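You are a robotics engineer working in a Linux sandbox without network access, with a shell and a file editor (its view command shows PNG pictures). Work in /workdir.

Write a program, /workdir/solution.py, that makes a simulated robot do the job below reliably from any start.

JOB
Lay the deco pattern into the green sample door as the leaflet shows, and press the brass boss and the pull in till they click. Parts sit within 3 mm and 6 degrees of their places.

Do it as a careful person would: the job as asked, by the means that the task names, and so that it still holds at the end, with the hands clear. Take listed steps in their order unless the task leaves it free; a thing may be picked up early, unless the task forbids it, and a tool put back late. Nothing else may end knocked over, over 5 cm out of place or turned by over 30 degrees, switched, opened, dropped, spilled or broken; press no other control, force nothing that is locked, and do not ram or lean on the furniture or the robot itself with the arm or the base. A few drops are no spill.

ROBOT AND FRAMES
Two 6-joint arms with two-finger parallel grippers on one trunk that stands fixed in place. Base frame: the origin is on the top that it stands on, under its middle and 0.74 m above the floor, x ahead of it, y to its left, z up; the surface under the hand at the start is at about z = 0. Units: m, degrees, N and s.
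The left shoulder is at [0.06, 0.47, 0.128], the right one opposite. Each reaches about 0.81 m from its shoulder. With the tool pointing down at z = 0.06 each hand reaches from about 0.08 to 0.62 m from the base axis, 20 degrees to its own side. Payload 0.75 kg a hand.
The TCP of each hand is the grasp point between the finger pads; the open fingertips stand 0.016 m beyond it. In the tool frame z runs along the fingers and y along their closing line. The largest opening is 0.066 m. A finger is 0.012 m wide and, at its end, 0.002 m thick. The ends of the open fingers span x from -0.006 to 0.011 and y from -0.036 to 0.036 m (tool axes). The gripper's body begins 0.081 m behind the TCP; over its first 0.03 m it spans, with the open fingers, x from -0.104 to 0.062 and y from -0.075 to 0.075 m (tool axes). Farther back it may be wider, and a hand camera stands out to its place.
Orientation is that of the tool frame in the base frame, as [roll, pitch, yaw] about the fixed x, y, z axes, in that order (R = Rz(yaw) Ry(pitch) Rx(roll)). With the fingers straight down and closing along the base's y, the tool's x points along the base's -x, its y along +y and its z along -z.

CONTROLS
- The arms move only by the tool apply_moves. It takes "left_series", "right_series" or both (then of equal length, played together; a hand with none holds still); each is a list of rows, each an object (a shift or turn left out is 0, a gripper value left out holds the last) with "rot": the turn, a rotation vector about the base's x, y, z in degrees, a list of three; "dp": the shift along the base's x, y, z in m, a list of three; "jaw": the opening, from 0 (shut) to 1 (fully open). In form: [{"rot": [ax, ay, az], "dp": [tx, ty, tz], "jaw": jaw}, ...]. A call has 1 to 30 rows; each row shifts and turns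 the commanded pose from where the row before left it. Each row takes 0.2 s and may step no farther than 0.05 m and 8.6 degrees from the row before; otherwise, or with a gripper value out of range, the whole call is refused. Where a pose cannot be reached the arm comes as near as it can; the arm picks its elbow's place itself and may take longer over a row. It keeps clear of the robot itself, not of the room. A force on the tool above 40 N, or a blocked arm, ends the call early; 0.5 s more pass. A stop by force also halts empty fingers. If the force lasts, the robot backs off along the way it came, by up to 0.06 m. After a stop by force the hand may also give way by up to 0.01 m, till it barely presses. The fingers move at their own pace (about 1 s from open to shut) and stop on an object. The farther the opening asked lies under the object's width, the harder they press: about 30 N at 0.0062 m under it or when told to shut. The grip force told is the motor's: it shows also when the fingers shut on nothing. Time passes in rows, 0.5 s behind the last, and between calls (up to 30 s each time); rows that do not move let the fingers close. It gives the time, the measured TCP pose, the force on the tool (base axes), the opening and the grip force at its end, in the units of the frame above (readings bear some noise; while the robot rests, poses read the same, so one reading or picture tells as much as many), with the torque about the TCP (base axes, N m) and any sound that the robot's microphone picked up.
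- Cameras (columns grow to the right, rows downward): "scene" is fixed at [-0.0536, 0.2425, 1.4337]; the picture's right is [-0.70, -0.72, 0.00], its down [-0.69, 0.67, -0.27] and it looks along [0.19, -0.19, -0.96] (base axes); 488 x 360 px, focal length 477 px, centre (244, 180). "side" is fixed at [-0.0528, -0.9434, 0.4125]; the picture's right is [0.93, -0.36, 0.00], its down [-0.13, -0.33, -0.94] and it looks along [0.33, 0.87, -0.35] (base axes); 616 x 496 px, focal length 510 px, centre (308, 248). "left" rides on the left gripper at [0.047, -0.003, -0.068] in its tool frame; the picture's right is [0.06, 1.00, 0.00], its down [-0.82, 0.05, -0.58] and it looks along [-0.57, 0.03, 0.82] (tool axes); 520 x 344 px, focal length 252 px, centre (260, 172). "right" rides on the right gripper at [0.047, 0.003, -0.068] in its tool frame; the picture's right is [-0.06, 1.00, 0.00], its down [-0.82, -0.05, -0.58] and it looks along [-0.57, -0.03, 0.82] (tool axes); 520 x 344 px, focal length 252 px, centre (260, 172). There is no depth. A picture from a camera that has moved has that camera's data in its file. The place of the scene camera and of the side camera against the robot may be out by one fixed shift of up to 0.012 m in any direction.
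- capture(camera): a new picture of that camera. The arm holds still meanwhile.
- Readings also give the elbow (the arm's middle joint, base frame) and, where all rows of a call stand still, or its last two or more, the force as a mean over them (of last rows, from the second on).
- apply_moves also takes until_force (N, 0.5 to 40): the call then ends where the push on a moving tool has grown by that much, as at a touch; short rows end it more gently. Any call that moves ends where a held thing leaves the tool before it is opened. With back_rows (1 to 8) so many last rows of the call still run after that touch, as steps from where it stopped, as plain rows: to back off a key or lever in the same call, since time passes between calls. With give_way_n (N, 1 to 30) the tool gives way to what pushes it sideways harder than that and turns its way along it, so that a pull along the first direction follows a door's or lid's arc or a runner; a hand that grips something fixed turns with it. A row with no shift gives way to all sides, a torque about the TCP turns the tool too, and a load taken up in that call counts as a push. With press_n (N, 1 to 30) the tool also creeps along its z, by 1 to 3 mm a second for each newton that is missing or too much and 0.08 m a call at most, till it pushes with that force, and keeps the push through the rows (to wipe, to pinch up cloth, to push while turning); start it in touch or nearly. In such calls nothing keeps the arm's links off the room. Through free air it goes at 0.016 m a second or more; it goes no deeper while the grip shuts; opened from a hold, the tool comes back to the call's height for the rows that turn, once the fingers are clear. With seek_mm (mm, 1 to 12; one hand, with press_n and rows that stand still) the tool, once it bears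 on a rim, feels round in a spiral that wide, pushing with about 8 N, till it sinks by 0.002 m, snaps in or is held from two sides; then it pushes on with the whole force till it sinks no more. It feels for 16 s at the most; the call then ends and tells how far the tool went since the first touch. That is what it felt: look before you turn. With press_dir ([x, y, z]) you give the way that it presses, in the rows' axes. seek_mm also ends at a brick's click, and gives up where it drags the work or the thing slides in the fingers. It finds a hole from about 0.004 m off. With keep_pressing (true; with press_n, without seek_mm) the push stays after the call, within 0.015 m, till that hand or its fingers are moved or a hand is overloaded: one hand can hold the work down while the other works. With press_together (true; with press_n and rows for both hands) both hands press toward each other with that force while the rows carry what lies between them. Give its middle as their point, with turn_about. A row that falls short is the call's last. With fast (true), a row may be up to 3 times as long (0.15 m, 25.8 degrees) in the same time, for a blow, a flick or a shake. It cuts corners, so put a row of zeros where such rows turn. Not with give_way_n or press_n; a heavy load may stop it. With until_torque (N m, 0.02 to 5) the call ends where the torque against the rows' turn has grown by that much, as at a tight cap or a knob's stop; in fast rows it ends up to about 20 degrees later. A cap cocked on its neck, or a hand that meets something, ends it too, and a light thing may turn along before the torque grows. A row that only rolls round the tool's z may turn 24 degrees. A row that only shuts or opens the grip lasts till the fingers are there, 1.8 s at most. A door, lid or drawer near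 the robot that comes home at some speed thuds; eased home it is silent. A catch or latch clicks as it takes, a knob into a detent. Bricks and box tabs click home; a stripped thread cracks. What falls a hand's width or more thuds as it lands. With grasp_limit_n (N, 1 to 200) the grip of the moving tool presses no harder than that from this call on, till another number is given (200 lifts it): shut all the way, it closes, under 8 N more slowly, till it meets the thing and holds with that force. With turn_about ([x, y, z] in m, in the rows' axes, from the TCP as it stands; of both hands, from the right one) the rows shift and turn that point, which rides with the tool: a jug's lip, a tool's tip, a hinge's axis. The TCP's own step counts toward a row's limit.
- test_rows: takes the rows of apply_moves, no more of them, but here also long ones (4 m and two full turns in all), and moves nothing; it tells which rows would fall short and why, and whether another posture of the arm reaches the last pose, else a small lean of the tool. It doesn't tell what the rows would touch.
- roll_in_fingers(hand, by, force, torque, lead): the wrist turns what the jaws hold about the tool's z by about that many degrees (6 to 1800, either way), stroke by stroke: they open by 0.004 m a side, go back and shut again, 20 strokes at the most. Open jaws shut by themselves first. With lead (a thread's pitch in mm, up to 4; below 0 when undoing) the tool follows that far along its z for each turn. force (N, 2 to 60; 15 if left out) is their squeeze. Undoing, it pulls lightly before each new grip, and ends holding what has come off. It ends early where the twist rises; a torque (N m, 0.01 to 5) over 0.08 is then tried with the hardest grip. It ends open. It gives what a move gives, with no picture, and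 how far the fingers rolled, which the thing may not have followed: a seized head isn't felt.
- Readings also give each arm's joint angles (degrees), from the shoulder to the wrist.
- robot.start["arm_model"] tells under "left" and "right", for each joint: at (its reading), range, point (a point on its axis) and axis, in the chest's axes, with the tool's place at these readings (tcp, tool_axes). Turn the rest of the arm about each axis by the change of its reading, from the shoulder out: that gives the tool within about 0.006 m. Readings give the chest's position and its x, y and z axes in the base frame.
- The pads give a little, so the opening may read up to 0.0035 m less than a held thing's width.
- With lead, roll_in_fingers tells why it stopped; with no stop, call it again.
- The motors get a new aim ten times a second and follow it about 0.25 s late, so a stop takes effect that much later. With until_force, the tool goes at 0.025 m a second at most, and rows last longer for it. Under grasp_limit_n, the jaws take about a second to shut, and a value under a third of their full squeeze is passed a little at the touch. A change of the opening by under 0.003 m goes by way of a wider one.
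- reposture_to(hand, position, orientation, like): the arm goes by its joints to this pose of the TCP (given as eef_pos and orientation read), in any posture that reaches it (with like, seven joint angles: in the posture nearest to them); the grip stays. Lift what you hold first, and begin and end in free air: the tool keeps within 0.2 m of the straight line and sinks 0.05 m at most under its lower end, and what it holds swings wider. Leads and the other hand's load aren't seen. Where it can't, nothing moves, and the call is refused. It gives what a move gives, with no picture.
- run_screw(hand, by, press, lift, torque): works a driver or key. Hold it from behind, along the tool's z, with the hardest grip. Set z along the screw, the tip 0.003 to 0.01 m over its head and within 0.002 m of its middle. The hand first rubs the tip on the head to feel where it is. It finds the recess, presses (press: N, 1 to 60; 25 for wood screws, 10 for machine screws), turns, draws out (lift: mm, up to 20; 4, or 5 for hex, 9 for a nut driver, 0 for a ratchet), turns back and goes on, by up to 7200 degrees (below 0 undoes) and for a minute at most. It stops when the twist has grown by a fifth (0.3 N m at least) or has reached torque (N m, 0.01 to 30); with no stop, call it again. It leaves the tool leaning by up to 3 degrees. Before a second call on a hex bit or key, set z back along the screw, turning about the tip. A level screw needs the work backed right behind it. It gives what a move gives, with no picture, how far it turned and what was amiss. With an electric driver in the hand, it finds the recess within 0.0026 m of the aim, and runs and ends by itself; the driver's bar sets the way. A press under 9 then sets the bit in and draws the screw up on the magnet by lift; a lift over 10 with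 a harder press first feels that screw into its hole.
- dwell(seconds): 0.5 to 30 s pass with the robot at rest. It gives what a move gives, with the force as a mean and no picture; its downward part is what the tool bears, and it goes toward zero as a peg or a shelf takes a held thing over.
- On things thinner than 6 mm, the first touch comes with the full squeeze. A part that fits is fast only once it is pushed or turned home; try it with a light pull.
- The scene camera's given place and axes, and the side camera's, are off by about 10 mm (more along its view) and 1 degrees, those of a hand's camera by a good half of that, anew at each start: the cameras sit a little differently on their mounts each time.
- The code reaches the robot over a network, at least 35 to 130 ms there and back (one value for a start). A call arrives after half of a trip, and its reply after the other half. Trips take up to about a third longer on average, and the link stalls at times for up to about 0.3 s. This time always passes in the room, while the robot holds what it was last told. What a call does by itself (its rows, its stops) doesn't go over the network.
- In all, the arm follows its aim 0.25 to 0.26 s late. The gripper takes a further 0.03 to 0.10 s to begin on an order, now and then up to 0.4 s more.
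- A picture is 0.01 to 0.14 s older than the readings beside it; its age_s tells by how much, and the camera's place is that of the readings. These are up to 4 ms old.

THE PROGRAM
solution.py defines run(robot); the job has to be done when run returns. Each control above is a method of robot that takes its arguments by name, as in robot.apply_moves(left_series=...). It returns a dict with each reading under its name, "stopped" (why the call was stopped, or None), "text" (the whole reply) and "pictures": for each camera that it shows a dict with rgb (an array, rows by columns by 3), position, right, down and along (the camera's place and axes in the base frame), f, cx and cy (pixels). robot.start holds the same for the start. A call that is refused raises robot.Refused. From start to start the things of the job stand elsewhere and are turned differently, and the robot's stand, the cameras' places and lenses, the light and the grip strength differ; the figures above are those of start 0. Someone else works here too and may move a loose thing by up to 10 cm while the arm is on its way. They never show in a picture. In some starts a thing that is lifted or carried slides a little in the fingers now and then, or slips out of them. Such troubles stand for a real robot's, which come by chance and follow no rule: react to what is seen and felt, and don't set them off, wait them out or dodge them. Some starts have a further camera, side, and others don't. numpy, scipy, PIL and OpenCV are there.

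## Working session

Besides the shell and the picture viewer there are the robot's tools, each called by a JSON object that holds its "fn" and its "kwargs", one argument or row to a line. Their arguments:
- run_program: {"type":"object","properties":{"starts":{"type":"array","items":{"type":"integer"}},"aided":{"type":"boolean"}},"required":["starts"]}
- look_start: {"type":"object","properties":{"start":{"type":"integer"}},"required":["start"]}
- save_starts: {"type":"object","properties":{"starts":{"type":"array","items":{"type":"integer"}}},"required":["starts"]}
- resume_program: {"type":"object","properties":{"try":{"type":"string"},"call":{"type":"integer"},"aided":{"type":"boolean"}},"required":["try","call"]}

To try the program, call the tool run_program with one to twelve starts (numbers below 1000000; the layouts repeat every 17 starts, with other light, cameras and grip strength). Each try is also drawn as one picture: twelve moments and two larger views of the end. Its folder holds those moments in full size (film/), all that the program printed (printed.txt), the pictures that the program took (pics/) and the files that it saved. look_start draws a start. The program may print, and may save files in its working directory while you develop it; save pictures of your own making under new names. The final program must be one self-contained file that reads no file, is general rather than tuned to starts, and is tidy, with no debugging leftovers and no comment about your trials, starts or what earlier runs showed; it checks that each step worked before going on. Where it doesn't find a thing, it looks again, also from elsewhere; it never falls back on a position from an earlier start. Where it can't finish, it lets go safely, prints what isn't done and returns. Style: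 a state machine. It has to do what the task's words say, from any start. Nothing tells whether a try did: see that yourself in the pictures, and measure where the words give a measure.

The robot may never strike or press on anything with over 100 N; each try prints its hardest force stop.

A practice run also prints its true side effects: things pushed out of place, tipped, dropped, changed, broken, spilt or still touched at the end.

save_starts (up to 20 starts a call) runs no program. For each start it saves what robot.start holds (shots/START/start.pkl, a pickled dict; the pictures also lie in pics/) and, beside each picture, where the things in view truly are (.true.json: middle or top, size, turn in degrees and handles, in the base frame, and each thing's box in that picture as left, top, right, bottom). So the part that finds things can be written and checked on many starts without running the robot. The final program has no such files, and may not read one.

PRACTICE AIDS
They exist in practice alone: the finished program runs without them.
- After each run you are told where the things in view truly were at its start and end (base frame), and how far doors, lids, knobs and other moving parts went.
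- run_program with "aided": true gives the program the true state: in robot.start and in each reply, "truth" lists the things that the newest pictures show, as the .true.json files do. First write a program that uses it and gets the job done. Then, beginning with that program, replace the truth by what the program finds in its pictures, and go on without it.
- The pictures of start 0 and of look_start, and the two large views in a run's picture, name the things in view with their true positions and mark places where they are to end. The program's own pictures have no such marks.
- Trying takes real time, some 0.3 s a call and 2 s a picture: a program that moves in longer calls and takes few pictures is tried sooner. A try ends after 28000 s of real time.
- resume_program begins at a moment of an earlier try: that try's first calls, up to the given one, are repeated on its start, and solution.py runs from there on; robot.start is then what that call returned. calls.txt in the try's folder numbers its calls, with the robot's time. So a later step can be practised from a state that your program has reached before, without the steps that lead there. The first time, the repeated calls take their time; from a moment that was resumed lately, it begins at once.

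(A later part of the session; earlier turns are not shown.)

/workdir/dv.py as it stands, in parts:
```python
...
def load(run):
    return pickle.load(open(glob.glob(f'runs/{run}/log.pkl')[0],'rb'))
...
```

{"fn": "run_program", "kwargs": {
  "starts": [4,6,0],
  "aided": true
}}

```text
start 4: the program ran to its end; ended at 480 s after 505 calls; force stops 0; side effects: none; picture: runs/007_start4/film.png
truly, at the start (base frame, m): gold half ring middle [0.058, 0.261, 0.009], turned 93.0 degrees; gold half ring middle [0.268, -0.442, 0.009], turned -19.0 degrees; long teal arc middle [0.319, -0.269, 0.009], turned -52.0 degrees; long teal arc middle [0.544, 0.379, 0.009], turned 100.0 degrees; long cream arc middle [0.331, 0.316, 0.009], turned 100.0 degrees; long cream arc middle [0.506, -0.084, 0.009], turned -60.0 degrees; short green arc middle [0.159, 0.31, 0.009], turned 78.0 degrees; short green arc middle [0.315, 0.475, 0.009], turned -42.0 degrees; short green arc middle [0.167, -0.285, 0.009], turned 123.0 degrees; short green arc middle [0.499, -0.239, 0.009], turned 102.0 degrees; orange diamond middle [0.466, 0.372, 0.009], turned 57.0 degrees; orange diamond middle [0.418, -0.287, 0.009], turned 41.0 degrees; round brass boss middle [0.403, 0.253, 0.011], turned -20.0 degrees; brass tab pull middle [0.513, -0.362, 0.015], turned 177.0 degrees; sample door middle [0.3, 0.01, 0.012], turned -90.0 degrees
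truly, at the end (base frame, m): gold half ring middle [0.302, 0.038, 0.03], turned 0.0 degrees; gold half ring middle [0.301, -0.018, 0.03], turned -180.0 degrees; long teal arc middle [0.226, 0.013, 0.029], turned 90.0 degrees; long teal arc middle [0.544, 0.379, 0.009], turned 100.0 degrees; long cream arc middle [0.301, 0.085, 0.029], turned 0.0 degrees; long cream arc middle [0.506, -0.084, 0.009], turned -60.0 degrees; short green arc middle [0.159, 0.31, 0.009], turned 78.0 degrees; short green arc middle [0.381, 0.137, 0.028], turned 136.0 degrees; short green arc middle [0.383, -0.115, 0.028], turned 45.0 degrees; short green arc middle [0.499, -0.239, 0.009], turned 102.0 degrees; orange diamond middle [0.302, 0.144, 0.027], turned 87.0 degrees; orange diamond middle [0.301, -0.125, 0.025], turned 89.0 degrees; round brass boss middle [0.3, 0.01, 0.028], turned -20.0 degrees; brass tab pull middle [0.414, -0.037, 0.033], turned -88.0 degrees

start 6: the program ran to its end; ended at 412 s after 598 calls; force stops 0; side effects: none; picture: runs/007_start6/film.png
truly, at the start (base frame, m): gold half ring middle [0.519, 0.132, 0.009], turned 57.0 degrees; gold half ring middle [0.506, -0.394, 0.009], turned 96.0 degrees; long teal arc middle [0.314, -0.358, 0.009], turned -64.0 degrees; long teal arc middle [0.417, 0.386, 0.009], turned -82.0 degrees; long cream arc middle [0.56, 0.274, 0.009], turned 127.0 degrees; long cream arc middle [0.381, -0.543, 0.009], turned 93.0 degrees; short green arc middle [0.274, 0.357, 0.009], turned 113.0 degrees; short green arc middle [0.096, 0.079, 0.009], turned -88.0 degrees; short green arc middle [0.516, -0.258, 0.009], turned -12.0 degrees; short green arc middle [0.187, -0.35, 0.009], turned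 53.0 degrees; orange diamond middle [0.371, 0.176, 0.009], turned -87.0 degrees; orange diamond middle [0.226, -0.51, 0.009], turned 150.0 degrees; round brass boss middle [0.494, -0.145, 0.011], turned 104.0 degrees; brass tab pull middle [0.474, -0.091, 0.015], turned 10.0 degrees; sample door middle [0.3, -0.09, 0.012], turned -90.0 degrees; leaflet middle [0.685, -0.102, 0.133], turned -92.0 degrees
truly, at the end (base frame, m): gold half ring middle [0.519, 0.132, 0.009], turned 57.0 degrees; gold half ring middle [0.506, -0.394, 0.009], turned 96.0 degrees; long teal arc middle [0.314, -0.358, 0.009], turned -64.0 degrees; long teal arc middle [0.417, 0.386, 0.009], turned -82.0 degrees; long cream arc middle [0.56, 0.274, 0.009], turned 127.0 degrees; long cream arc middle [0.381, -0.543, 0.009], turned 93.0 degrees; short green arc middle [0.274, 0.357, 0.009], turned 113.0 degrees; short green arc middle [0.096, 0.079, 0.009], turned -88.0 degrees; short green arc middle [0.516, -0.258, 0.009], turned -12.0 degrees; short green arc middle [0.187, -0.35, 0.009], turned 53.0 degrees; orange diamond middle [0.371, 0.176, 0.009], turned -87.0 degrees; orange diamond middle [0.226, -0.51, 0.009], turned 150.0 degrees; round brass boss middle [0.494, -0.145, 0.011], turned 104.0 degrees; brass tab pull middle [0.474, -0.091, 0.015], turned 10.0 degrees

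start 0: the program ran to its end; ended at 343 s after 340 calls; force stops 0; side effects: none; picture: runs/007_start0/film.png
truly, at the start (base frame, m): gold half ring middle [0.094, 0.189, 0.009], turned 156.0 degrees; gold half ring middle [0.485, -0.242, 0.009], turned 73.0 degrees; long teal arc middle [0.097, -0.315, 0.009], turned 176.0 degrees; long teal arc middle [0.533, 0.232, 0.009], turned 34.0 degrees; long cream arc middle [0.405, 0.355, 0.009], turned 67.0 degrees; long cream arc middle [0.536, -0.371, 0.009], turned 173.0 degrees; short green arc middle [0.298, 0.187, 0.009], turned 29.0 degrees; short green arc middle [0.201, 0.312, 0.009], turned -152.0 degrees; short green arc middle [0.293, -0.346, 0.009], turned -94.0 degrees; short green arc middle [0.214, -0.354, 0.009], turned 103.0 degrees; orange diamond middle [0.192, 0.16, 0.009], turned -175.0 degrees; orange diamond middle [0.351, -0.499, 0.009], turned -90.0 degrees; round brass boss middle [0.432, 0.072, 0.011], turned -72.0 degrees; brass tab pull middle [0.471, -0.071, 0.015], turned -1.0 degrees; sample door middle [0.25, -0.09, 0.012], turned -90.0 degrees; leaflet middle [0.652, -0.083, 0.133], turned -88.0 degrees
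truly, at the end (base frame, m): gold half ring middle [0.081, 0.245, 0.009], turned 149.0 degrees; gold half ring middle [0.252, -0.119, 0.03], turned 180.0 degrees; long teal arc middle [0.097, -0.315, 0.009], turned 176.0 degrees; long teal arc middle [0.533, 0.232, 0.009], turned 34.0 degrees; long cream arc middle [0.251, -0.016, 0.029], turned -2.0 degrees; long cream arc middle [0.536, -0.371, 0.009], turned 173.0 degrees; short green arc middle [0.287, 0.211, 0.016], turned 30.0 degrees; short green arc middle [0.201, 0.312, 0.009], turned -152.0 degrees; short green arc middle [0.334, -0.214, 0.027], turned 42.0 degrees; short green arc middle [0.214, -0.354, 0.009], turned 103.0 degrees; orange diamond middle [0.253, 0.039, 0.03], turned -90.0 degrees; orange diamond middle [0.253, -0.224, 0.027], turned -87.0 degrees; round brass boss middle [0.432, 0.072, 0.011], turned -72.0 degrees; brass tab pull middle [0.471, -0.071, 0.015], turned -1.0 degrees
```

```bash
cd /workdir; sed -n 1,76p runs/007_start6/notes.txt | cut -c1-190 | awk '{$1=$1};1'
```

```text
cal (-45, 0.26, 0.35, 15) 0.15 610
cal (-72, 0.26, 0.35, 15) 0.92 695
cal (-60, 0.42, 0.2, 15) 0.89 505
cal (-75, 0.45, 0.2, 0, -60) 0.84 239
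cal (-55, 0.53, 0.17, 0, -140) 0.83 460
! 19 apply_moves None ['left hand out of reach, approached as far as the arm can: row 9 (row 9: the arm is stretched; short by 0.006 m and 6.0 degrees)']
! 20 apply_moves None ['left hand out of reach, approached as far as the arm can: row 3 (row 3: the arm is stretched; short by 0.011 m and 8.0 degrees)']
! 21 apply_moves None ['left hand out of reach, approached as far as the arm can: row 1 (row 1: the arm is stretched; short by 0.005 m and 3.0 degrees)']
first read [-0.22 1.24 14.43 5.52 17.24 -0.02] true [ 0.09 0.84 14.19 6.24 18.28 1.35] 0.14 [ 63.2 64.4 12.6 8.2 102.6 21.6] [ 0. -0.5 0.3]
ax3 +1.0 read [-0.12 1.27 14.38 5.64 17.14 -2.1 ] true [-0.19 1.31 14.51 0.02 21.56 -3.57] 0.86 [ 63.2 65.4 12.2 8.2 102.5 21.5] [ 0.2 -1. -0.9]
ax3 +1.0 read [-0.18 1.27 14.27 5.59 17. -1.56] true [-0.25 1.24 14.24 0.26 21.14 -2.73] 0.86 [ 63.2 65.8 11.3 8.2 103. 21.5] [-0.4 -0.5 -2.4]
! 27 apply_moves None ['left hand out of reach, approached as far as the arm can: row 1 (row 1: the arm is stretched; short by 0.003 m and 0.0 degrees)']
ax3 +1.0 read [-0.17 1.27 14.28 5.6 17.12 -1.56] true [-0.18 1.25 14.24 0.23 21.26 -3.1 ] 0.86 [ 63.2 65.7 11.6 8.2 102.9 21.5] [ 0.4 -0.4 -1.9]
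ax3 +0.5 read [-0.21 1.26 14.28 5.62 17.07 -1.13] true [-0.2 1.25 14.22 0.29 21.28 -2.81] 0.85 [ 63.2 65.6 11.6 8.2 102.8 21.5] [ 0.3 -0.4 -1.4]
ax3 -0.5 read [-0.33 1.21 14.24 5.49 17.45 2.19] true [-0.3 1.21 14.21 0.16 21.66 0.26] 0.86 [ 63.2 64.7 12.9 8.2 102.5 21.3] [ 0.6 -0.1 -2.5]
ax3 -1.0 read [-0.83 0.93 13.73 5.94 17.48 2.89] true [-1.18 1.37 13.65 -3.92 24.84 -1.08] 0.17 [63.2 62. 18.7 8.1 99.2 20.8] [ 3.1 -4.7 -1.4]
ax3 -1.0 read [ 0.22 1.29 13.8 4.25 21.44 -1.04] true [ 0.23 1.34 14.34 -0.28 22.82 -1.99] 0.86 [63.2 60.4 22. 8.1 98.2 20.9] [-0.8 0.8 -0.9]
ax3 -1.0 read [ 0.01 1.22 13.87 4.32 20.18 -2.7 ] true [-0.03 1.26 14.33 0.03 21.51 -3.85] 0.86 [63.2 60.4 22.3 8.1 97.5 20.9] [ 4.1 -8.2 -0.6]
ax3 -1.0 read [ 0.01 1.2 13.77 3.4 19.92 -2.19] true [ 0. 1.25 14.24 -0.82 21.4 -3.12] 0.86 [63.3 60.2 22.7 8.1 97.4 20.9] [ 0. 0.6 -2.4]
ax3 -1.0 read [-0.03 1.18 13.72 2.89 19.42 -1.95] true [-0.04 1.25 14.17 -1.38 21.01 -2.9 ] 0.85 [63.4 60.3 22.4 8.1 97.6 20.9] [ 3.9 -7.5 -0.4]
ax3 +0.5 read [-0.87 0.88 13.61 3.47 18.46 7.45] true [-0.89 0.96 14.15 -0.99 20.11 6.31] 0.86 [63.4 59.8 21.7 8.1 97.9 20.9] [-2.9 4.1 -0.9]
ax3 +0.5 read [-1.48 0.66 13.56 3.96 17.41 15.38] true [-1.51 0.75 14.13 -0.89 19.83 13.93] 0.86 [63.4 59.6 20.5 8. 98.6 20.8] [-2.7 5.9 -1.1]
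ax3 +0.5 read [-1.48 0.66 13.55 3.96 17.42 15.28] true [-1.51 0.75 14.13 -0.87 19.83 13.85] 0.85 [63.4 59.7 20.3 8. 98.7 20.8] [-1.5 3. -0.1]
ax3 +0.5 read [-1.45 0.68 13.54 3.84 17.29 13.84] true [-1.51 0.73 14.14 -0.8 19.54 12.73] 0.85 [63.4 59.7 20.5 8. 98.5 20.8] [-2.5 5. -0.1]
ax4 +1.0 read [-0.56 0.98 13.62 3.27 18.63 4.3 ] true [-0.71 1. 14.16 -1.14 20.36 4.78] 0.86 [63.4 60.3 20.8 8.1 98.4 20.9] [ 3.3 -4.9 0. ]
ax4 +1.0 read [-0.04 1.18 13.51 2.58 20.52 -1.84] true [-0.07 1.22 13.91 -1.48 21.23 -2.55] 0.85 [63.4 59.5 23.9 8.1 96.8 20.7] [ 4.4 -8.6 -0.9]
ax4 +1.0 read [-0. 1.19 13.38 2.85 21.57 -1.95] true [ 0.01 1.22 13.79 -0.93 22.09 -2.76] 0.86 [63.3 59.1 24.7 8.1 96.5 20.5] [ 4.1 -8.7 0.3]
ax4 +0.5 read [ 0.01 1.19 13.38 2.86 21.79 -1.86] true [ 0.01 1.22 13.79 -0.81 22.25 -2.67] 0.86 [63.3 58.9 25.2 8.1 96.2 20.5] [ 4.3 -8.6 1.1]
ax4 -0.5 read [-0.02 1.18 13.39 2.88 21.76 -1.53] true [-0.02 1.23 13.78 -0.73 22.28 -2.39] 0.86 [63.3 58.8 25.3 8.1 96.1 20.5] [ 3.3 -5. -0.6]
ax4 -1.0 read [-1.4 0.69 13.3 4.25 19.55 13.31] true [-1.18 0.82 13.76 0.08 20.49 9.61] 0.86 [63.3 58.1 24.4 8. 96.6 20.4] [-2.4 5.5 -0.8]
ax4 -1.0 read [-1.41 0.66 13.43 4.87 18.58 13.55] true [-1.42 0.74 14.03 0.34 20.09 12.23] 0.86 [63.3 59.2 21.6 8. 98. 20.6] [-2.6 6.1 1. ]
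ax4 -1.0 read [-1.43 0.65 13.43 4.88 18.56 13.66] true [-1.46 0.71 14.03 0.35 20.01 12.58] 0.86 [63.3 59.3 21.4 8. 98.1 20.6] [-2.8 5.8 -0.7]
ax4 -1.0 read [-1.41 0.61 13.72 5.31 16.91 13.29] true [-1.34 0.75 14.37 0.03 20.73 10.94] 0.85 [63.3 60.7 18.9 8. 99.4 20.9] [-2.5 6. 0.5]
ax4 -1.0 read [-1.44 0.6 13.71 5.32 16.88 13.41] true [-1.52 0.71 14.37 0.16 20.45 11.8 ] 0.86 [63.3 60.7 18.6 8. 99.4 20.9] [-1.5 4.3 -0.2]
ax4 +0.5 read [-1.44 0.6 13.71 5.31 16.76 13.31] true [-1.52 0.7 14.37 0.12 20.4 11.81] 0.86 [63.3 60.7 18.6 8. 99.4 20.9] [-2. 3.5 -0.1]
ax4 +0.5 read [-0.04 1.1 13.81 4.47 18.98 -2.77] true [-0.27 1.11 14.4 -0.18 20.88 -2.89] 0.86 [63.3 61.6 19.6 8. 98.7 21. ] [ 3.6 -6. -1.1]
ax4 +0.5 read [ 0. 1.15 13.79 4.11 19.44 -2.14] true [-0.04 1.18 14.33 -0.42 21.41 -3.13] 0.85 [63.3 61.1 20.8 8. 98.3 21. ] [ 3.4 -6.7 0. ]
ax4 +0.5 read [-0.02 1.14 13.78 4.13 19.52 -1.92] true [-0.05 1.19 14.32 -0.41 21.42 -2.94] 0.85 [63.3 60.9 21.1 8. 98.2 20.9] [ 0.8 -2.4 -0.8]
ax5 +1.0 read [-1.44 0.6 13.58 5.46 17.09 13.93] true [-1.35 0.74 14.27 -0.21 21.01 11.45] 0.85 [63.3 60.9 18.4 8. 99.7 20.8] [-2.9 4.4 -0.6]
ax5 +1.0 read [-0.04 1.08 13.66 4.32 19.37 -0.94] true [-0.06 1.18 14.31 -0.5 21.67 -2.69] 0.85 [63.3 61.5 20. 8. 98.8 20.9] [ 1.9 -2.6 -1. ]
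ax5 +1.0 read [-0.79 0.82 13.67 4.91 18.15 8.59] true [-0.87 0.9 14.28 -0.38 21.39 7.14] 0.86 [63.3 61. 18.9 8. 99.5 20.8] [-1.3 2.9 -0.9]
ax5 +0.5 read [-0.81 0.82 13.67 4.92 18.12 8.91] true [-0.87 0.9 14.29 -0.43 21.48 7.45] 0.85 [63.3 61. 18.8 8. 99.5 20.8] [-0.4 2.9 -0.7]
ax5 -0.5 read [-0.84 0.81 13.66 4.94 18.08 9.13] true [-0.9 0.89 14.29 -0.42 21.43 7.65] 0.85 [63.3 61. 18.8 8. 99.5 20.8] [-0.8 3.2 -1.6]
ax5 -1.0 read [-0.16 1.07 13.76 4.27 18.9 0.63] true [-0.13 1.17 14.32 -0.5 21.62 -1.4 ] 0.86 [63.3 61.2 20.4 8. 98.6 20.9] [ 0.3 -0.7 -1.9]
ax5 -1.0 read [-1.45 0.61 13.64 5.29 17.12 14.22] true [-1.47 0.7 14.29 -0.06 20.6 12.35] 0.85 [63.3 60.6 18.8 8. 99.4 20.8] [-3. 5.1 0.3]
ax5 -1.0 read [-0.27 1.03 13.77 4.45 18.41 0.01] true [-1.09 0.86 14.3 0.04 20.43 6.68] 0.85 [63.3 61.2 18.7 8. 99.6 20.9] [ 1.1 -2.8 1.1]
ax5 -1.0 read [ 0.04 1.14 13.79 4.39 18.95 -3.74] true [ 0. 1.23 14.33 -0.34 21.25 -5.13] 0.85 [63.3 61.5 20.4 8. 98.4 20.9] [ 4.3 -6.6 0. ]
ax5 -1.0 read [-0.02 1.17 13.71 3.92 19.5 -4.65] true [-0.02 1.21 14.15 -0.24 20.96 -5.67] 0.86 [63.3 60.6 22.4 8. 97.3 20.8] [ 3.5 -8.1 -0.4]
ax5 +0.5 read [-0.31 1.03 13.64 4.1 19.36 -0.28] true [-0.33 1.11 14.14 -0.17 20.75 -1.49] 0.86 [63.3 60.2 22.3 8. 97.4 20.8] [-1.3 1.2 -1.8]
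ax5 +0.5 read [-1.2 0.71 13.53 4.71 18.33 9.97] true [-1.22 0.8 14.13 0.2 19.96 8.83] 0.86 [63.3 59.8 21.2 8. 98.1 20.7] [-1.7 5.1 -1.4]
ax5 +0.5 read [-1.43 0.62 13.55 5.18 17.29 12.89] true [-1.49 0.72 14.18 0.23 20.02 11.48] 0.86 [63.3 60.3 19.6 8. 98.9 20.7] [-3. 4.7 0. ]
ax5 +0.5 read [-1.47 0.62 13.61 5.18 17.12 13.81] true [-1.51 0.69 14.25 0.06 20.28 12.33] 0.86 [63.3 60.5 19.1 8. 99.2 20.8] [-3.2 5.4 -0.2]
ax2 +1.0 read [-1.47 0.65 13.92 5.29 16.99 13.67] true [-1.52 0.72 14.55 -0.03 20.25 12.28] 0.86 [63.3 60.6 18.8 8. 99.3 21.1] [0. 1.6 0.5]
ax2 +1.0 read [-0.54 1.07 14.77 4.32 17.97 -1.21] true [-0.61 1.06 15.25 0.16 19.54 -2.21] 0.86 [63.3 61. 21.2 8.1 97.8 21.9] [ 3.8 -7.5 0. ]
ax2 +1.0 read [-1.2 0.67 15.24 5.09 17.91 9.14] true [-1.14 0.78 15.76 0.56 19.71 6.75] 0.86 [63.3 59.8 21.7 7.9 97.7 22.4] [-2.1 3.3 0. ]
ax2 +0.5 read [-1.24 0.65 15.23 5.11 17.85 9.58] true [-1.26 0.73 15.76 0.56 19.67 8.39] 0.86 [63.3 59.8 21.2 7.9 97.9 22.4] [-1.5 4.5 -0.4]
ax2 -0.5 read [-0.57 0.88 15.29 4.73 18.48 1.02] true [-0.58 0.95 15.77 0.37 20.11 -0. ] 0.86 [63.3 60.3 21.9 8. 97.5 22.4] [ 3. -5.8 0.5]
ax2 -1.0 read [-1.29 0.61 14.9 5.22 17.42 8.26] true [-0.98 0.79 15.45 0.59 19.72 4.47] 0.86 [63.3 59.7 22.3 7.9 97.2 22. ] [-1.6 3.5 0. ]
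ax2 -1.0 read [-1.4 0.61 14.61 5.3 17.41 9.05] true [-1.43 0.69 15.15 0.78 18.94 7.86] 0.86 [63.3 59.8 21.2 7.9 97.7 21.8] [ 1.7 -4.6 1.5]
ax2 -1.0 read [-0.9 0.71 13.92 4.87 18.98 11.2 ] true [-0.23 1.03 14.59 -0.94 22.69 5.79] 0.86 [63.3 60.2 20. 7.9 98.9 21.1] [-2.2 4.7 -1.2]
ax2 -1.0 read [-0.33 0.97 13.6 4.6 18.49 -0.1 ] true [-0.37 1.01 14.12 -0.04 20.66 -1.16] 0.85 [63.3 61. 20.6 7.9 98.2 20.8] [ 3.2 -6. 0. ]
ax2 -1.0 read [-0.23 1.06 12.74 4.17 18.68 -2.97] true [-0.23 1.11 13.29 -0.21 20.49 -3.96] 0.86 [63.3 61. 21.3 8. 97.8 19.9] [ 3.5 -7.5 -0.2]
ax2 +0.5 read [-0.26 1.06 12.73 4.09 18.75 -2.65] true [-0.28 1.09 13.26 -0.19 20.34 -3.65] 0.86 [63.3 60.7 21.7 8. 97.6 19.9] [ 4. -8. 0.2]
ax2 +0.5 read [-0.24 1.02 13.27 3.92 19.12 -1.47] true [-0.24 1.02 13.76 -0.2 20.65 -2.86] 0.85 [63.3 60.7 21.7 7.9 97.7 20.4] [ 2.9 -6.2 -0.4]
ax2 +0.5 read [-0.22 1.04 13.27 3.8 19.25 -1.4 ] true [-0.24 1.07 13.76 -0.41 20.65 -2.45] 0.85 [63.3 60.3 22.3 8. 97.4 20.4] [ 4.2 -6.8 0.6]
ax2 +0.5 read [-0.52 0.97 13.61 3.84 19.06 0.36] true [-0.56 1.05 14.11 -0.33 20. -0.66] 0.86 [63.3 59.7 23.1 8. 96.9 20.8] [-0.3 1.4 -1.4]
kick read [-1.65 0.31 13.44 5.85 18.85 12.72] true [-1.55 0.43 13.92 1.72 19.77 11.01] 0.86 [63.3 58. 24.3 7.8 96.3 20.5] [-2.8 6.8 -0.6]
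dither read [-0.82 0.59 13.11 2.14 19.64 -2.18] true [-0.81 0.62 13.46 -1.29 19.65 -2.88] 0.85 [63.5 57.6 27.7 7.8 94. 20.4] [ 4. -8.1 0.3]
kick read [-0.32 1. 12.88 0.77 19.59 -5.84] true [-0.3 1.05 13.19 -2.85 19.38 -6.66] 0.85 [63.6 58.7 26.4 8. 95. 20.3] [ 4. -7.1 -0.2]
dither read [-1.47 0.33 12.92 3.59 19.21 4.41] true [-1.46 0.38 13.26 0.22 19.51 3.76] 0.86 [63.4 56.8 28. 7.7 93.8 20.1] [ 2.3 -5.3 1.4]
kick read [-1.88 0.08 12.83 2.36 17.66 13.25] true [-1.92 0.08 13.28 -1.25 17.92 12.67] 0.85 [63.6 56.7 26.4 7.6 94.9 20.3] [-3.6 6.9 0.1]
dither read [-0.6 0.86 13.2 2.49 18.46 -4.21] true [-0.61 0.88 13.61 -1.14 18.96 -5.03] 0.85 [63.5 59. 25.3 7.9 95.2 20.5] [ 4.4 -8.9 -0.3]
kick read [-0.28 0.86 12.54 1.17 19.38 -7.93] true [-1.28 0.59 12.87 -0.99 16.73 -3.15] 0.85 [63.6 58.8 26.4 7.9 94.6 20. ] [ 3.9 -7.5 -0.1]
dither read [-1.75 0.3 12.5 1.11 18.17 2.38] true [-1.75 0.34 12.82 -2.17 17.8 1.68] 0.85 [63.7 56.3 29.4 7.8 92.6 20. ] [ 0. -0.5 -0.8]
kick read [-2.03 -0.35 12.19 2.92 18.63 9.61] true [-2.02 -0.34 12.52 -0.49 18.33 8.94] 0.85 [63.7 55.7 29.2 7.2 93. 19.6] [-3.6 6.6 -0.8]
dither read [-1.41 0.42 12.56 -0.36 18.71 1.39] true [-1.4 0.44 12.86 -3.64 18.49 0.62] 0.85 [63.8 56.2 29.9 7.8 92.6 20.1] [-2.2 2.7 -0.8]
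```

```bash
cd /workdir && sed -n 1,75p runs/007_start4/notes.txt | cut -c1-260 | awk '{$1=$1};1'
```

```text
cal (-45, 0.26, 0.35, 15) 0.94 501
cal (-72, 0.26, 0.35, 15) 0.95 936
cal (-60, 0.42, 0.2, 15) 0.92 727
cal (-75, 0.45, 0.2, 0, -60) 0.88 294
cal (-55, 0.53, 0.17, 0, -140) 0.9 739
cal (-60, 0.53, 0.16, -10, 100) 0.93 493
===== left round brass boss (middle)
found 0.78
down [ 0.05 -0.17 0.19 0.18 -0.48 -0.38]
down2 [-0.13 0.22 -0.4 0.63 -0.39 1.7 ] seen [-0.27 0.05 -0.39 0.32 0.06 2.58] 0.65
shut 0.0316 19.7
held [-0.59 -0.23 -0.34 0.24 -0.69 3.51] 0.7 130 [0.44 0.53 1.47 0.26 0.13 0.37]
hover [-1.93 -2.05 -0.55 3.17 -3.64 42.5 ] held [-1.47 -0.78 -0.33 0.17 -0.43 3.96] 0.71 0.9 456 F [-0.2 -0.6 0.5] 0.0316
low [-0.47 -0.86 -0.17 -0.39 -0.06 9.36] held [-2.18 -1.31 -0.34 0.1 -0.41 4.23] 0.76 0.87 394 F [ 0.4 -1.3 0.8] 0.0316
servo [ 0.33 -0.12 0.15 -0.76 2.4 4.26] held [-2.27 -1.44 -0.34 0.16 -0.49 4.23] 0.79 0.87 379 F [-3.1 5.9 -1.7] 0.0316
servo [ 0.05 0.18 0.04 -0.18 -1.03 6.51] held [-2.29 -1.52 -0.35 0.2 -0.49 4.19] 0.74 0.87 378 F [1. 0.6 0.2] 0.0316
servo [ 0.08 0.17 0.03 -0.03 -0.9 6.44] held [-2.28 -1.54 -0.4 0.2 -0.48 4.22] 0.73 0.86 377 F [0.5 0.8 0. ] 0.0316
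servo [ 0.14 0.16 -0.02 0.07 -0.34 6.08] held [-2.27 -1.59 -0.43 0.2 -0.47 4.25] 0.72 0.87 372 F [ 1.8 -2.9 -0.8] 0.0316
lower [ 0.17 0.14 -0.05 0.09 -0.19 6.06] held [-2.26 -1.63 -0.45 0.2 -0.45 4.3 ] 0.75 0.87 372 F [ 0.4 -1.4 0.8] 0.0316
lower [ 0.13 0.13 -0.1 0.27 -0.36 5.03] held [-2.19 -1.59 -0.48 0.2 -0.46 4.24] 0.76 0.87 375 F [ 1. -2.4 -0.3] 0.0316
lower [ 0.07 0.1 -0.15 0.42 -0.19 3.87] held [-2.22 -1.59 -0.52 0.2 -0.49 4.21] 0.79 0.87 374 F [ 0.8 -3.4 0.6] 0.0316
lower [ 0.03 0.06 -0.2 0.42 0.03 2.43] held [-2.21 -1.61 -0.57 0.21 -0.44 4.27] 0.8 0.88 369 F [ 1. -0.2 0.1] 0.0316
lower [-0.26 -0.04 -0.25 0.78 -0.64 2.11] held [-2.31 -1.65 -0.6 0.22 -0.48 4.24] 0.8 0.87 366 F [ 0.7 -1.1 -0.1] 0.0316
lower [-0.42 -0.14 -0.32 0.8 -0.66 0.57] held [-2.41 -1.71 -0.65 0.26 -0.55 4.18] 0.79 0.87 362 F [-0.9 -1.4 3.8] 0.0316
lower [-0.55 -0.24 -0.33 0.81 -0.7 0.56] held [-2.52 -1.78 -0.67 0.28 -0.57 4.19] 0.77 0.87 362 F [ 0.6 -0.3 7.9] 0.0316
press5 [-0.53 -0.24 -0.34 0.81 -0.69 0.56] held [-2.47 -1.77 -0.67 0.29 -0.57 4.18] 0.79 0.86 362 F [ 0.2 -0.8 4.9] 0.0316
press12 [-0.63 -0.26 -0.31 0.85 -0.75 0.46] held [-2.42 -1.74 -0.68 0.29 -0.58 4.14] 0.77 0.87 363 F [-2.4 2.7 13.5] 0.0316
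press20 [-0.96 -0.49 -0.22 0.83 -0.81 0.48] held [-2.43 -1.77 -0.69 0.25 -0.55 4.23] 0.77 0.87 366 F [-4.6 7.7 20.6] 0.0316
press28 [-1.33 -0.75 -0.09 0.85 -0.83 0.41] held [-2.33 -1.77 -0.66 0.25 -0.51 4.24] 0.79 0.87 369 F [-7.2 11.6 28.3] 0.0318
after [ 0.42 0.84 0.03 0.31 -0.56 -1.16] 0.75 0.88 [([0.3, 0.01, 0.028], -20.0)] [300. 10.]
===== left gold half ring (left)
found 0.77
down [ 0.02 -0.26 0.14 -0.63 -0.02 0.23]
down2 [ 0.03 -0.21 0.14 -0.38 -0.06 0.37] seen [-0.13 0.13 -0.16 0.26 -0.36 0.29] 0.8
shut 0.0176 20.4
held [ 0.04 -0.03 -1.43 0.93 0.57 0.07] 0.86 132 [0.42 0.36 0.31 0.14 0.08 0.38]
hover [ 1.01 1.5 0.95 -0.98 -6.5 34.25] held [ 0.13 -0.03 -0.73 0.18 0.7 0.15] 0.82 0.81 490 F [ 0.4 -0.3 1.5] 0.0176
low [ 0.74 0.68 -0.19 -2.43 1.39 3.08] held [ 0.3 0.07 -0.6 0.3 0.68 0.49] 0.89 0.74 356 F [ 1.6 -3.7 3.5] 0.0176
servo [ 0.64 0.56 -1.04 -1.2 1.02 3.34] held [ 0.34 0.08 -1.3 0.95 0.64 0.73] 0.9 0.75 351 F [ 0.4 -2.2 -0.6] 0.0176
servo [ 0.39 -0.09 -0.15 0.88 0.59 4.37] held [ 0.42 0.1 -1.42 0.92 0.69 0.6 ] 0.9 0.78 340 F [ 3.1 -4.9 -0.8] 0.0176
servo [ 0.17 -0.27 0.79 0.34 0.38 7.55] held [ 0.52 0.13 -0.75 0.24 0.77 0.37] 0.88 0.8 356 F [ 2.5 -5.4 -1.7] 0.0176
servo [-0.12 -0.02 -0.42 -0.3 -0.16 8.31] held [ 0.56 0.11 -1.45 0.9 0.73 0.57] 0.89 0.79 371 F [ 2.8 -5.2 -1. ] 0.0176
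lower [-0.16 -0.12 0.32 -0.82 -0.31 8.01] held [ 0.64 0.11 -0.72 0.27 0.79 0.48] 0.89 0.8 373 F [ 2.6 -4.2 -1.3] 0.0176
lower [-0.32 -0.23 0.25 -0.39 -1.02 8.11] held [ 0.68 0.1 -0.69 0.27 0.8 0.52] 0.9 0.78 373 F [ 2.1 -4. -0.5] 0.0176
lower [-0.41 -0.32 0.21 -0.22 -0.78 7.05] held [ 0.7 0.09 -0.73 0.26 0.82 0.47] 0.9 0.79 362 F [ 1.7 -4. -0.4] 0.0176
lower [-0.57 -0.41 0.21 0.19 -1.44 7.06] held [ 0.73 0.11 -0.73 0.25 0.81 0.47] 0.91 0.81 359 F [ 0.1 -2.5 0.9] 0.0176
lower [-0.78 -0.51 -0.55 1.21 -1.98 6.53] held [ 0.74 0.09 -1.5 0.89 0.79 0.55] 0.89 0.81 358 F [ 1.1 -2.1 0.7] 0.0176
lower [-0.86 -0.62 -0.58 1.41 -2.35 6.26] held [ 0.78 0.09 -1.53 0.9 0.81 0.54] 0.9 0.8 364 F [ 1.5 -1.8 0.1] 0.0176
lower [-0.85 -0.61 -0.64 1.21 -1.9 4.84] held [ 0.81 0.1 -1.6 0.91 0.82 0.52] 0.89 0.79 349 F [ 0.1 -1.7 0.7] 0.0176
after [ 0.26 0.96 0.18 0.16 -2.24 2.8 ] 0.9 0.87 [([0.301, 0.038, 0.03], 0.0)] [300. 54.]
===== left long cream arc (left)
found 0.84
down [-0.04 0.12 -0.09 0.67 -0.25 -0.25]
down2 [ 0.2 0.25 -0.1 0.71 -0.91 1.35] seen [-0.13 0.7 -0.68 -0.63 -0.83 1.52] 0.79
shut 0.021 19.8
held [-0.32 0.44 0. -0.32 0.58 0.94] 0.79 158 [0.43 0.3 0.17 0.17 0.09 0.44]
hover [-1.37 1.8 1.11 3.55 -1.66 37.76] held [-0.47 0.27 0.69 -1.13 0.53 1.3 ] 0.8 0.76 532 F [0.2 0.2 0.8] 0.021
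low [-0.37 0.34 0.33 -0.62 -0.36 9.2 ] held [-0.47 0.44 1.12 -1.85 0.5 1.25] 0.82 0.73 414 F [ 1. -0.5 1.2] 0.021
servo [ 0.57 -0.26 -0.13 -0.47 1.52 5.84] held [-0.47 0.41 1.06 -1.85 0.54 1.18] 0.82 0.7 404 F [ 0.1 2.1 -0.1] 0.021
servo [ 0.28 0.09 -1.01 -0.45 -0.18 6.92] held [-0.53 0.15 0.19 -0.33 0.54 1.36] 0.83 0.73 401 F [-2.1 2.7 -0.4] 0.021
servo [-0.23 -0.02 -0.44 0.08 -1.4 6.95] held [-0.62 0. 0.17 -0.22 0.52 1.5 ] 0.83 0.71 409 F [ 0.9 -0.7 0.5] 0.021
servo [ 0.09 -0.05 0.28 0.45 -0.06 6.13] held [-0.6 0.08 0.23 -0.27 0.52 1.52] 0.83 0.72 390 F [ 1.5 -2.7 -0.1] 0.021
lower [ 0. -0.13 0.26 0.32 0.1 5.37] held [-0.61 0.07 0.19 -0.28 0.52 1.52] 0.84 0.71 391 F [ 1.8 -2. 0.8] 0.021
lower [-0.12 -0.03 0.34 0.5 0.07 4.6 ] held [-0.6 0.13 0.2 -0.32 0.51 1.47] 0.84 0.73 387 F [ 0. -1.5 1. ] 0.021
lower [-0.13 0.08 0.48 0.64 -0. 4.44] held [-0.55 0.22 0.24 -0.36 0.5 1.52] 0.83 0.72 388 F [ 1.1 -1.5 1.9] 0.021
lower [-0.34 -0.08 0.4 0.99 -0.46 3.62] held [-0.59 0.16 0.15 -0.32 0.53 1.43] 0.84 0.72 384 F [ 0.9 -0.3 1.8] 0.021
lower [-0.47 -0.11 0.35 1.22 -0.83 3.08] held [-0.61 0.18 0.08 -0.33 0.55 1.4 ] 0.83 0.72 384 F [ 0.7 -0.4 3. ] 0.021
lower [-0.6 0.34 0.16 1.35 -1.03 2.63] held [-0.59 0.66 -0.14 -0.41 0.64 1.61] 0.83 0.72 382 F [-0.4 1.5 8.2] 0.021
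lower [-0.69 0.4 0.13 1.34 -1.06 2.52] held [-0.64 0.75 -0.18 -0.44 0.66 1.58] 0.84 0.72 382 F [-0.4 3. 11.1] 0.021
after [-1.41 1.95 -0.48 -0.08 2.57 -0.11] 0.75 0.79 [([0.301, 0.085, 0.029], 0.0)] [300. 93.]
===== left short green arc (far left)
found 0.84
down [ 0.2 0.07 -0.19 0.09 0.17 -0.62]
down2 [-0.11 -0.19 -0.12 -0.78 0.79 1.26] seen [ 0.14 -0.31 0.39 -0.13 0.82 0.67] 0.8
shut 0.0196 19.8
```

```bash
cd /workdir && grep -h '!' runs/007_start{4,0}/notes.txt | cut -c1-300 | head -20; grep -n -A40 'pull (' runs/007_start4/notes.txt | cut -c1-260 | awk '{$1=$1};1' | head -34; python - <<'E'
import pickle
st,log=pickle.load(open('runs/007_start4/log.pkl','rb'))
n=0
for l in log:
    if 'press_n' in l['kw']:
        n+=1
        if n==4: print(l['r']['text']); print(l['r'].keys())
E
```

```text
   ! 499 apply_moves None ["right hand out of reach, approached as far as the arm can: row 1 (row 1: the arm can't take that pose from this posture; short by 0.0 m and 3.0 degrees)"]
   ! 119 apply_moves stopped in row 1 (left hand): the held thing left the tool; the commanded pose is now the measured one ['stopped in row 1 (left hand): the held thing left the tool; the commanded pose is now the measured one']
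195:===== right brass tab pull (far edge)
196-found 0.63
197-down [ 0.24 -0.03 0.12 0.62 0.38 0.05]
198-down2 [0.27 0.08 0.15 1.06 0.39 0.84] seen [ 0.55 -0.14 0.12 1.03 -0.41 2.01] 0.64
199-shut 0.0032 20.1
200-held [ 0.3 -0.18 1.12 1.34 0.26 2.37] 0.65 46 [0.44 0.88 0.66 0.32 0.13 0.68]
201-hover [ 1.2 -1.56 -1.51 -2.62 -0.17 34.39] held [ 0.4 -0.17 0.25 1.13 0.08 2.87] 0.76 0.74 416 F [3.4 4.3 1.1] 0.0032
202-low [-0.42 -1.44 -0.25 -0.69 -1.04 15.41] held [ 0.45 -0.08 0.13 1.01 0.12 3.27] 0.76 0.73 288 F [1.4 2.2 1.1] 0.0032
203-servo [ 0.21 0.11 -0.29 -1.32 1.2 6.7 ] held [0.44 0.27 0.13 1.5 0.16 4.07] 0.78 0.74 223 F [-5.3 -6. -1.2] 0.0032
204-servo [ 0.54 0.21 -0.32 -0.87 -0.01 7.24] held [0.37 0.05 0.19 0.71 0.16 4.11] 0.79 0.74 231 F [-3.9 -5.7 -1.6] 0.0032
205-servo [ 0.13 -0.05 -0.03 -0.41 -0.9 7.13] held [ 0.34 -0.4 0.24 0.76 0.14 4.03] 0.8 0.73 222 F [0. 0.3 0.1] 0.0032
206-servo [-0.12 0.36 0.16 1.44 -0.72 7.05] held [ 0.34 -0.05 0.19 1.59 0.13 4.24] 0.75 0.72 229 F [ 2.3 3.9 -0.2] 0.0032
207-lower [-0.13 0.66 0.17 0.72 -0.81 6.23] held [0.34 0.12 0.17 0.77 0.13 4.18] 0.77 0.72 214 F [2.7 2.7 0.9] 0.0032
208-lower [-0.15 0.42 0.23 0.74 -0.91 4.87] held [ 0.27 -0.17 0.17 0.73 0.13 4.09] 0.79 0.73 202 F [2.9 3.8 1. ] 0.0032
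209-lower [-0.35 0.28 0.36 0.96 -1.17 4.57] held [ 0.22 -0.32 0.1 0.81 0.11 3.96] 0.79 0.72 205 F [3.5 2.2 6.4] 0.0032
210-lower [-0.43 0.18 0.41 1.08 -1.22 4.23] held [ 0.22 -0.24 0.22 0.84 0.14 3.87] 0.83 0.71 208 F [2.6 2.8 9.1] 0.0032
211-lower [-0.55 0.12 0.53 1.29 -1.53 4.46] held [ 0.22 -0.25 0.27 0.83 0.14 3.89] 0.79 0.71 211 F [2.2 3.2 9.4] 0.0032
212-lower [-0.68 0.08 0.54 1.77 -1.89 4.58] held [ 0.27 -0.22 0.24 0.91 0.17 3.9 ] 0.8 0.7 205 F [ 1.3 1. 10.1] 0.0032
213-lower [-0.71 -0.13 0.51 2. -2.02 4.28] held [ 0.34 -0.23 0.22 0.9 0.2 3.88] 0.75 0.7 207 F [ 1.8 2. 11.1] 0.0032
214-press5 [-0.62 -0.41 0.57 2.02 -1.88 4.1 ] held [ 0.39 -0.41 0.3 0.86 0.19 3.85] 0.8 0.7 207 F [-1.4 -1.3 4.6] 0.0032
215-press12 [-0.91 -0.71 0.34 2.31 -2.27 4.37] held [ 0.39 -0.66 0.03 0.95 0.22 3.99] 0.79 0.7 205 F [-0.2 -0.7 13. ] 0.0032
216-press20 [-1.18 -1.55 0.09 3.43 -2.79 3.58] held [ 0.42 -0.74 -0.12 0.94 0.25 3.95] 0.79 0.69 202 F [-2.1 -2.2 19.2] 0.0032
217-press28 [-1.87 -1.9 1.57 6.14 -4.28 -0.86] held [ 0.29 -0.55 1.23 0.95 -0.12 4.06] 0.67 0.68 173 F [-3. -3.4 26.1] 0.0032
218- ! 499 apply_moves None ["right hand out of reach, approached as far as the arm can: row 1 (row 1: the arm can't take that pose from this posture; short by 0.0 m and 3.0 degrees)"]
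219-after [ 2.39 0.06 1.43 0.91 -0.27 3.27] 0.78 0.68 [([0.414, -0.037, 0.033], -88.0)] [413. -39.]
clock: 67.8
left_eef_pos: [0.3015, 0.0058, 0.0372]
left_orientation: [-177.5, -1.0, 120.7]
left_contact_force: [-7.2, 11.6, 28.3]
left_mean force: [-6.23, 10.39, 26.0]
left_moment: [0.55, -0.23, 0.11]
left_grip_width: 0.0318
left_grasp_force: 20.0
left_joint angles: [61.5, 39.9, 0.0, 66.3, 2.7, 74.8, 1.5]
left_elbow: [0.1729, 0.2612, 0.3199]
right_eef_pos: [0.2592, -0.5612, 0.2591]
right_orientation: [179.9, 0.2, 154.9]
right_contact_force: [0.0, 0.0, -0.4]
right_mean force: [0.19, -0.03, 0.16]
right_moment: [-0.01, -0.01, -0.02]
right_grip_width: 0.066
right_grasp_force: 0.1
right_joint angles: [-24.7, -26.3, 0.0, 109.5, 0.1, 96.6, 0.4]
right_elbow: [-0.0119, -0.437, 0.4231]
left joints allow a turn about the tool's z of: [170.0, -170.0]
chest position: [0.0001, -0.0001, 0.1279]
chest axes: [[1.0, 0.0, 0.0003], [0.0, 1.0, 0.0], [-0.0003, 0.0, 1.0]]
dict_keys(['stopped', 'text', 'clock', 'left_eef_pos', 'left_orientation', 'left_contact_force', 'left_mean force', 'left_moment', 'left_grip_width', 'left_grasp_force', 'left_joint angles', 'left_elbow', 'right_eef_pos', 'right_orientation', 'right_contact_force', 'right_mean force', 'right_moment', 'right_grip_width', 'right_grasp_force', 'right_joint angles', 'right_elbow', "left joints allow a turn about the tool's z of", 'chest position', 'chest axes', 'truth', 'pictures'])
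```

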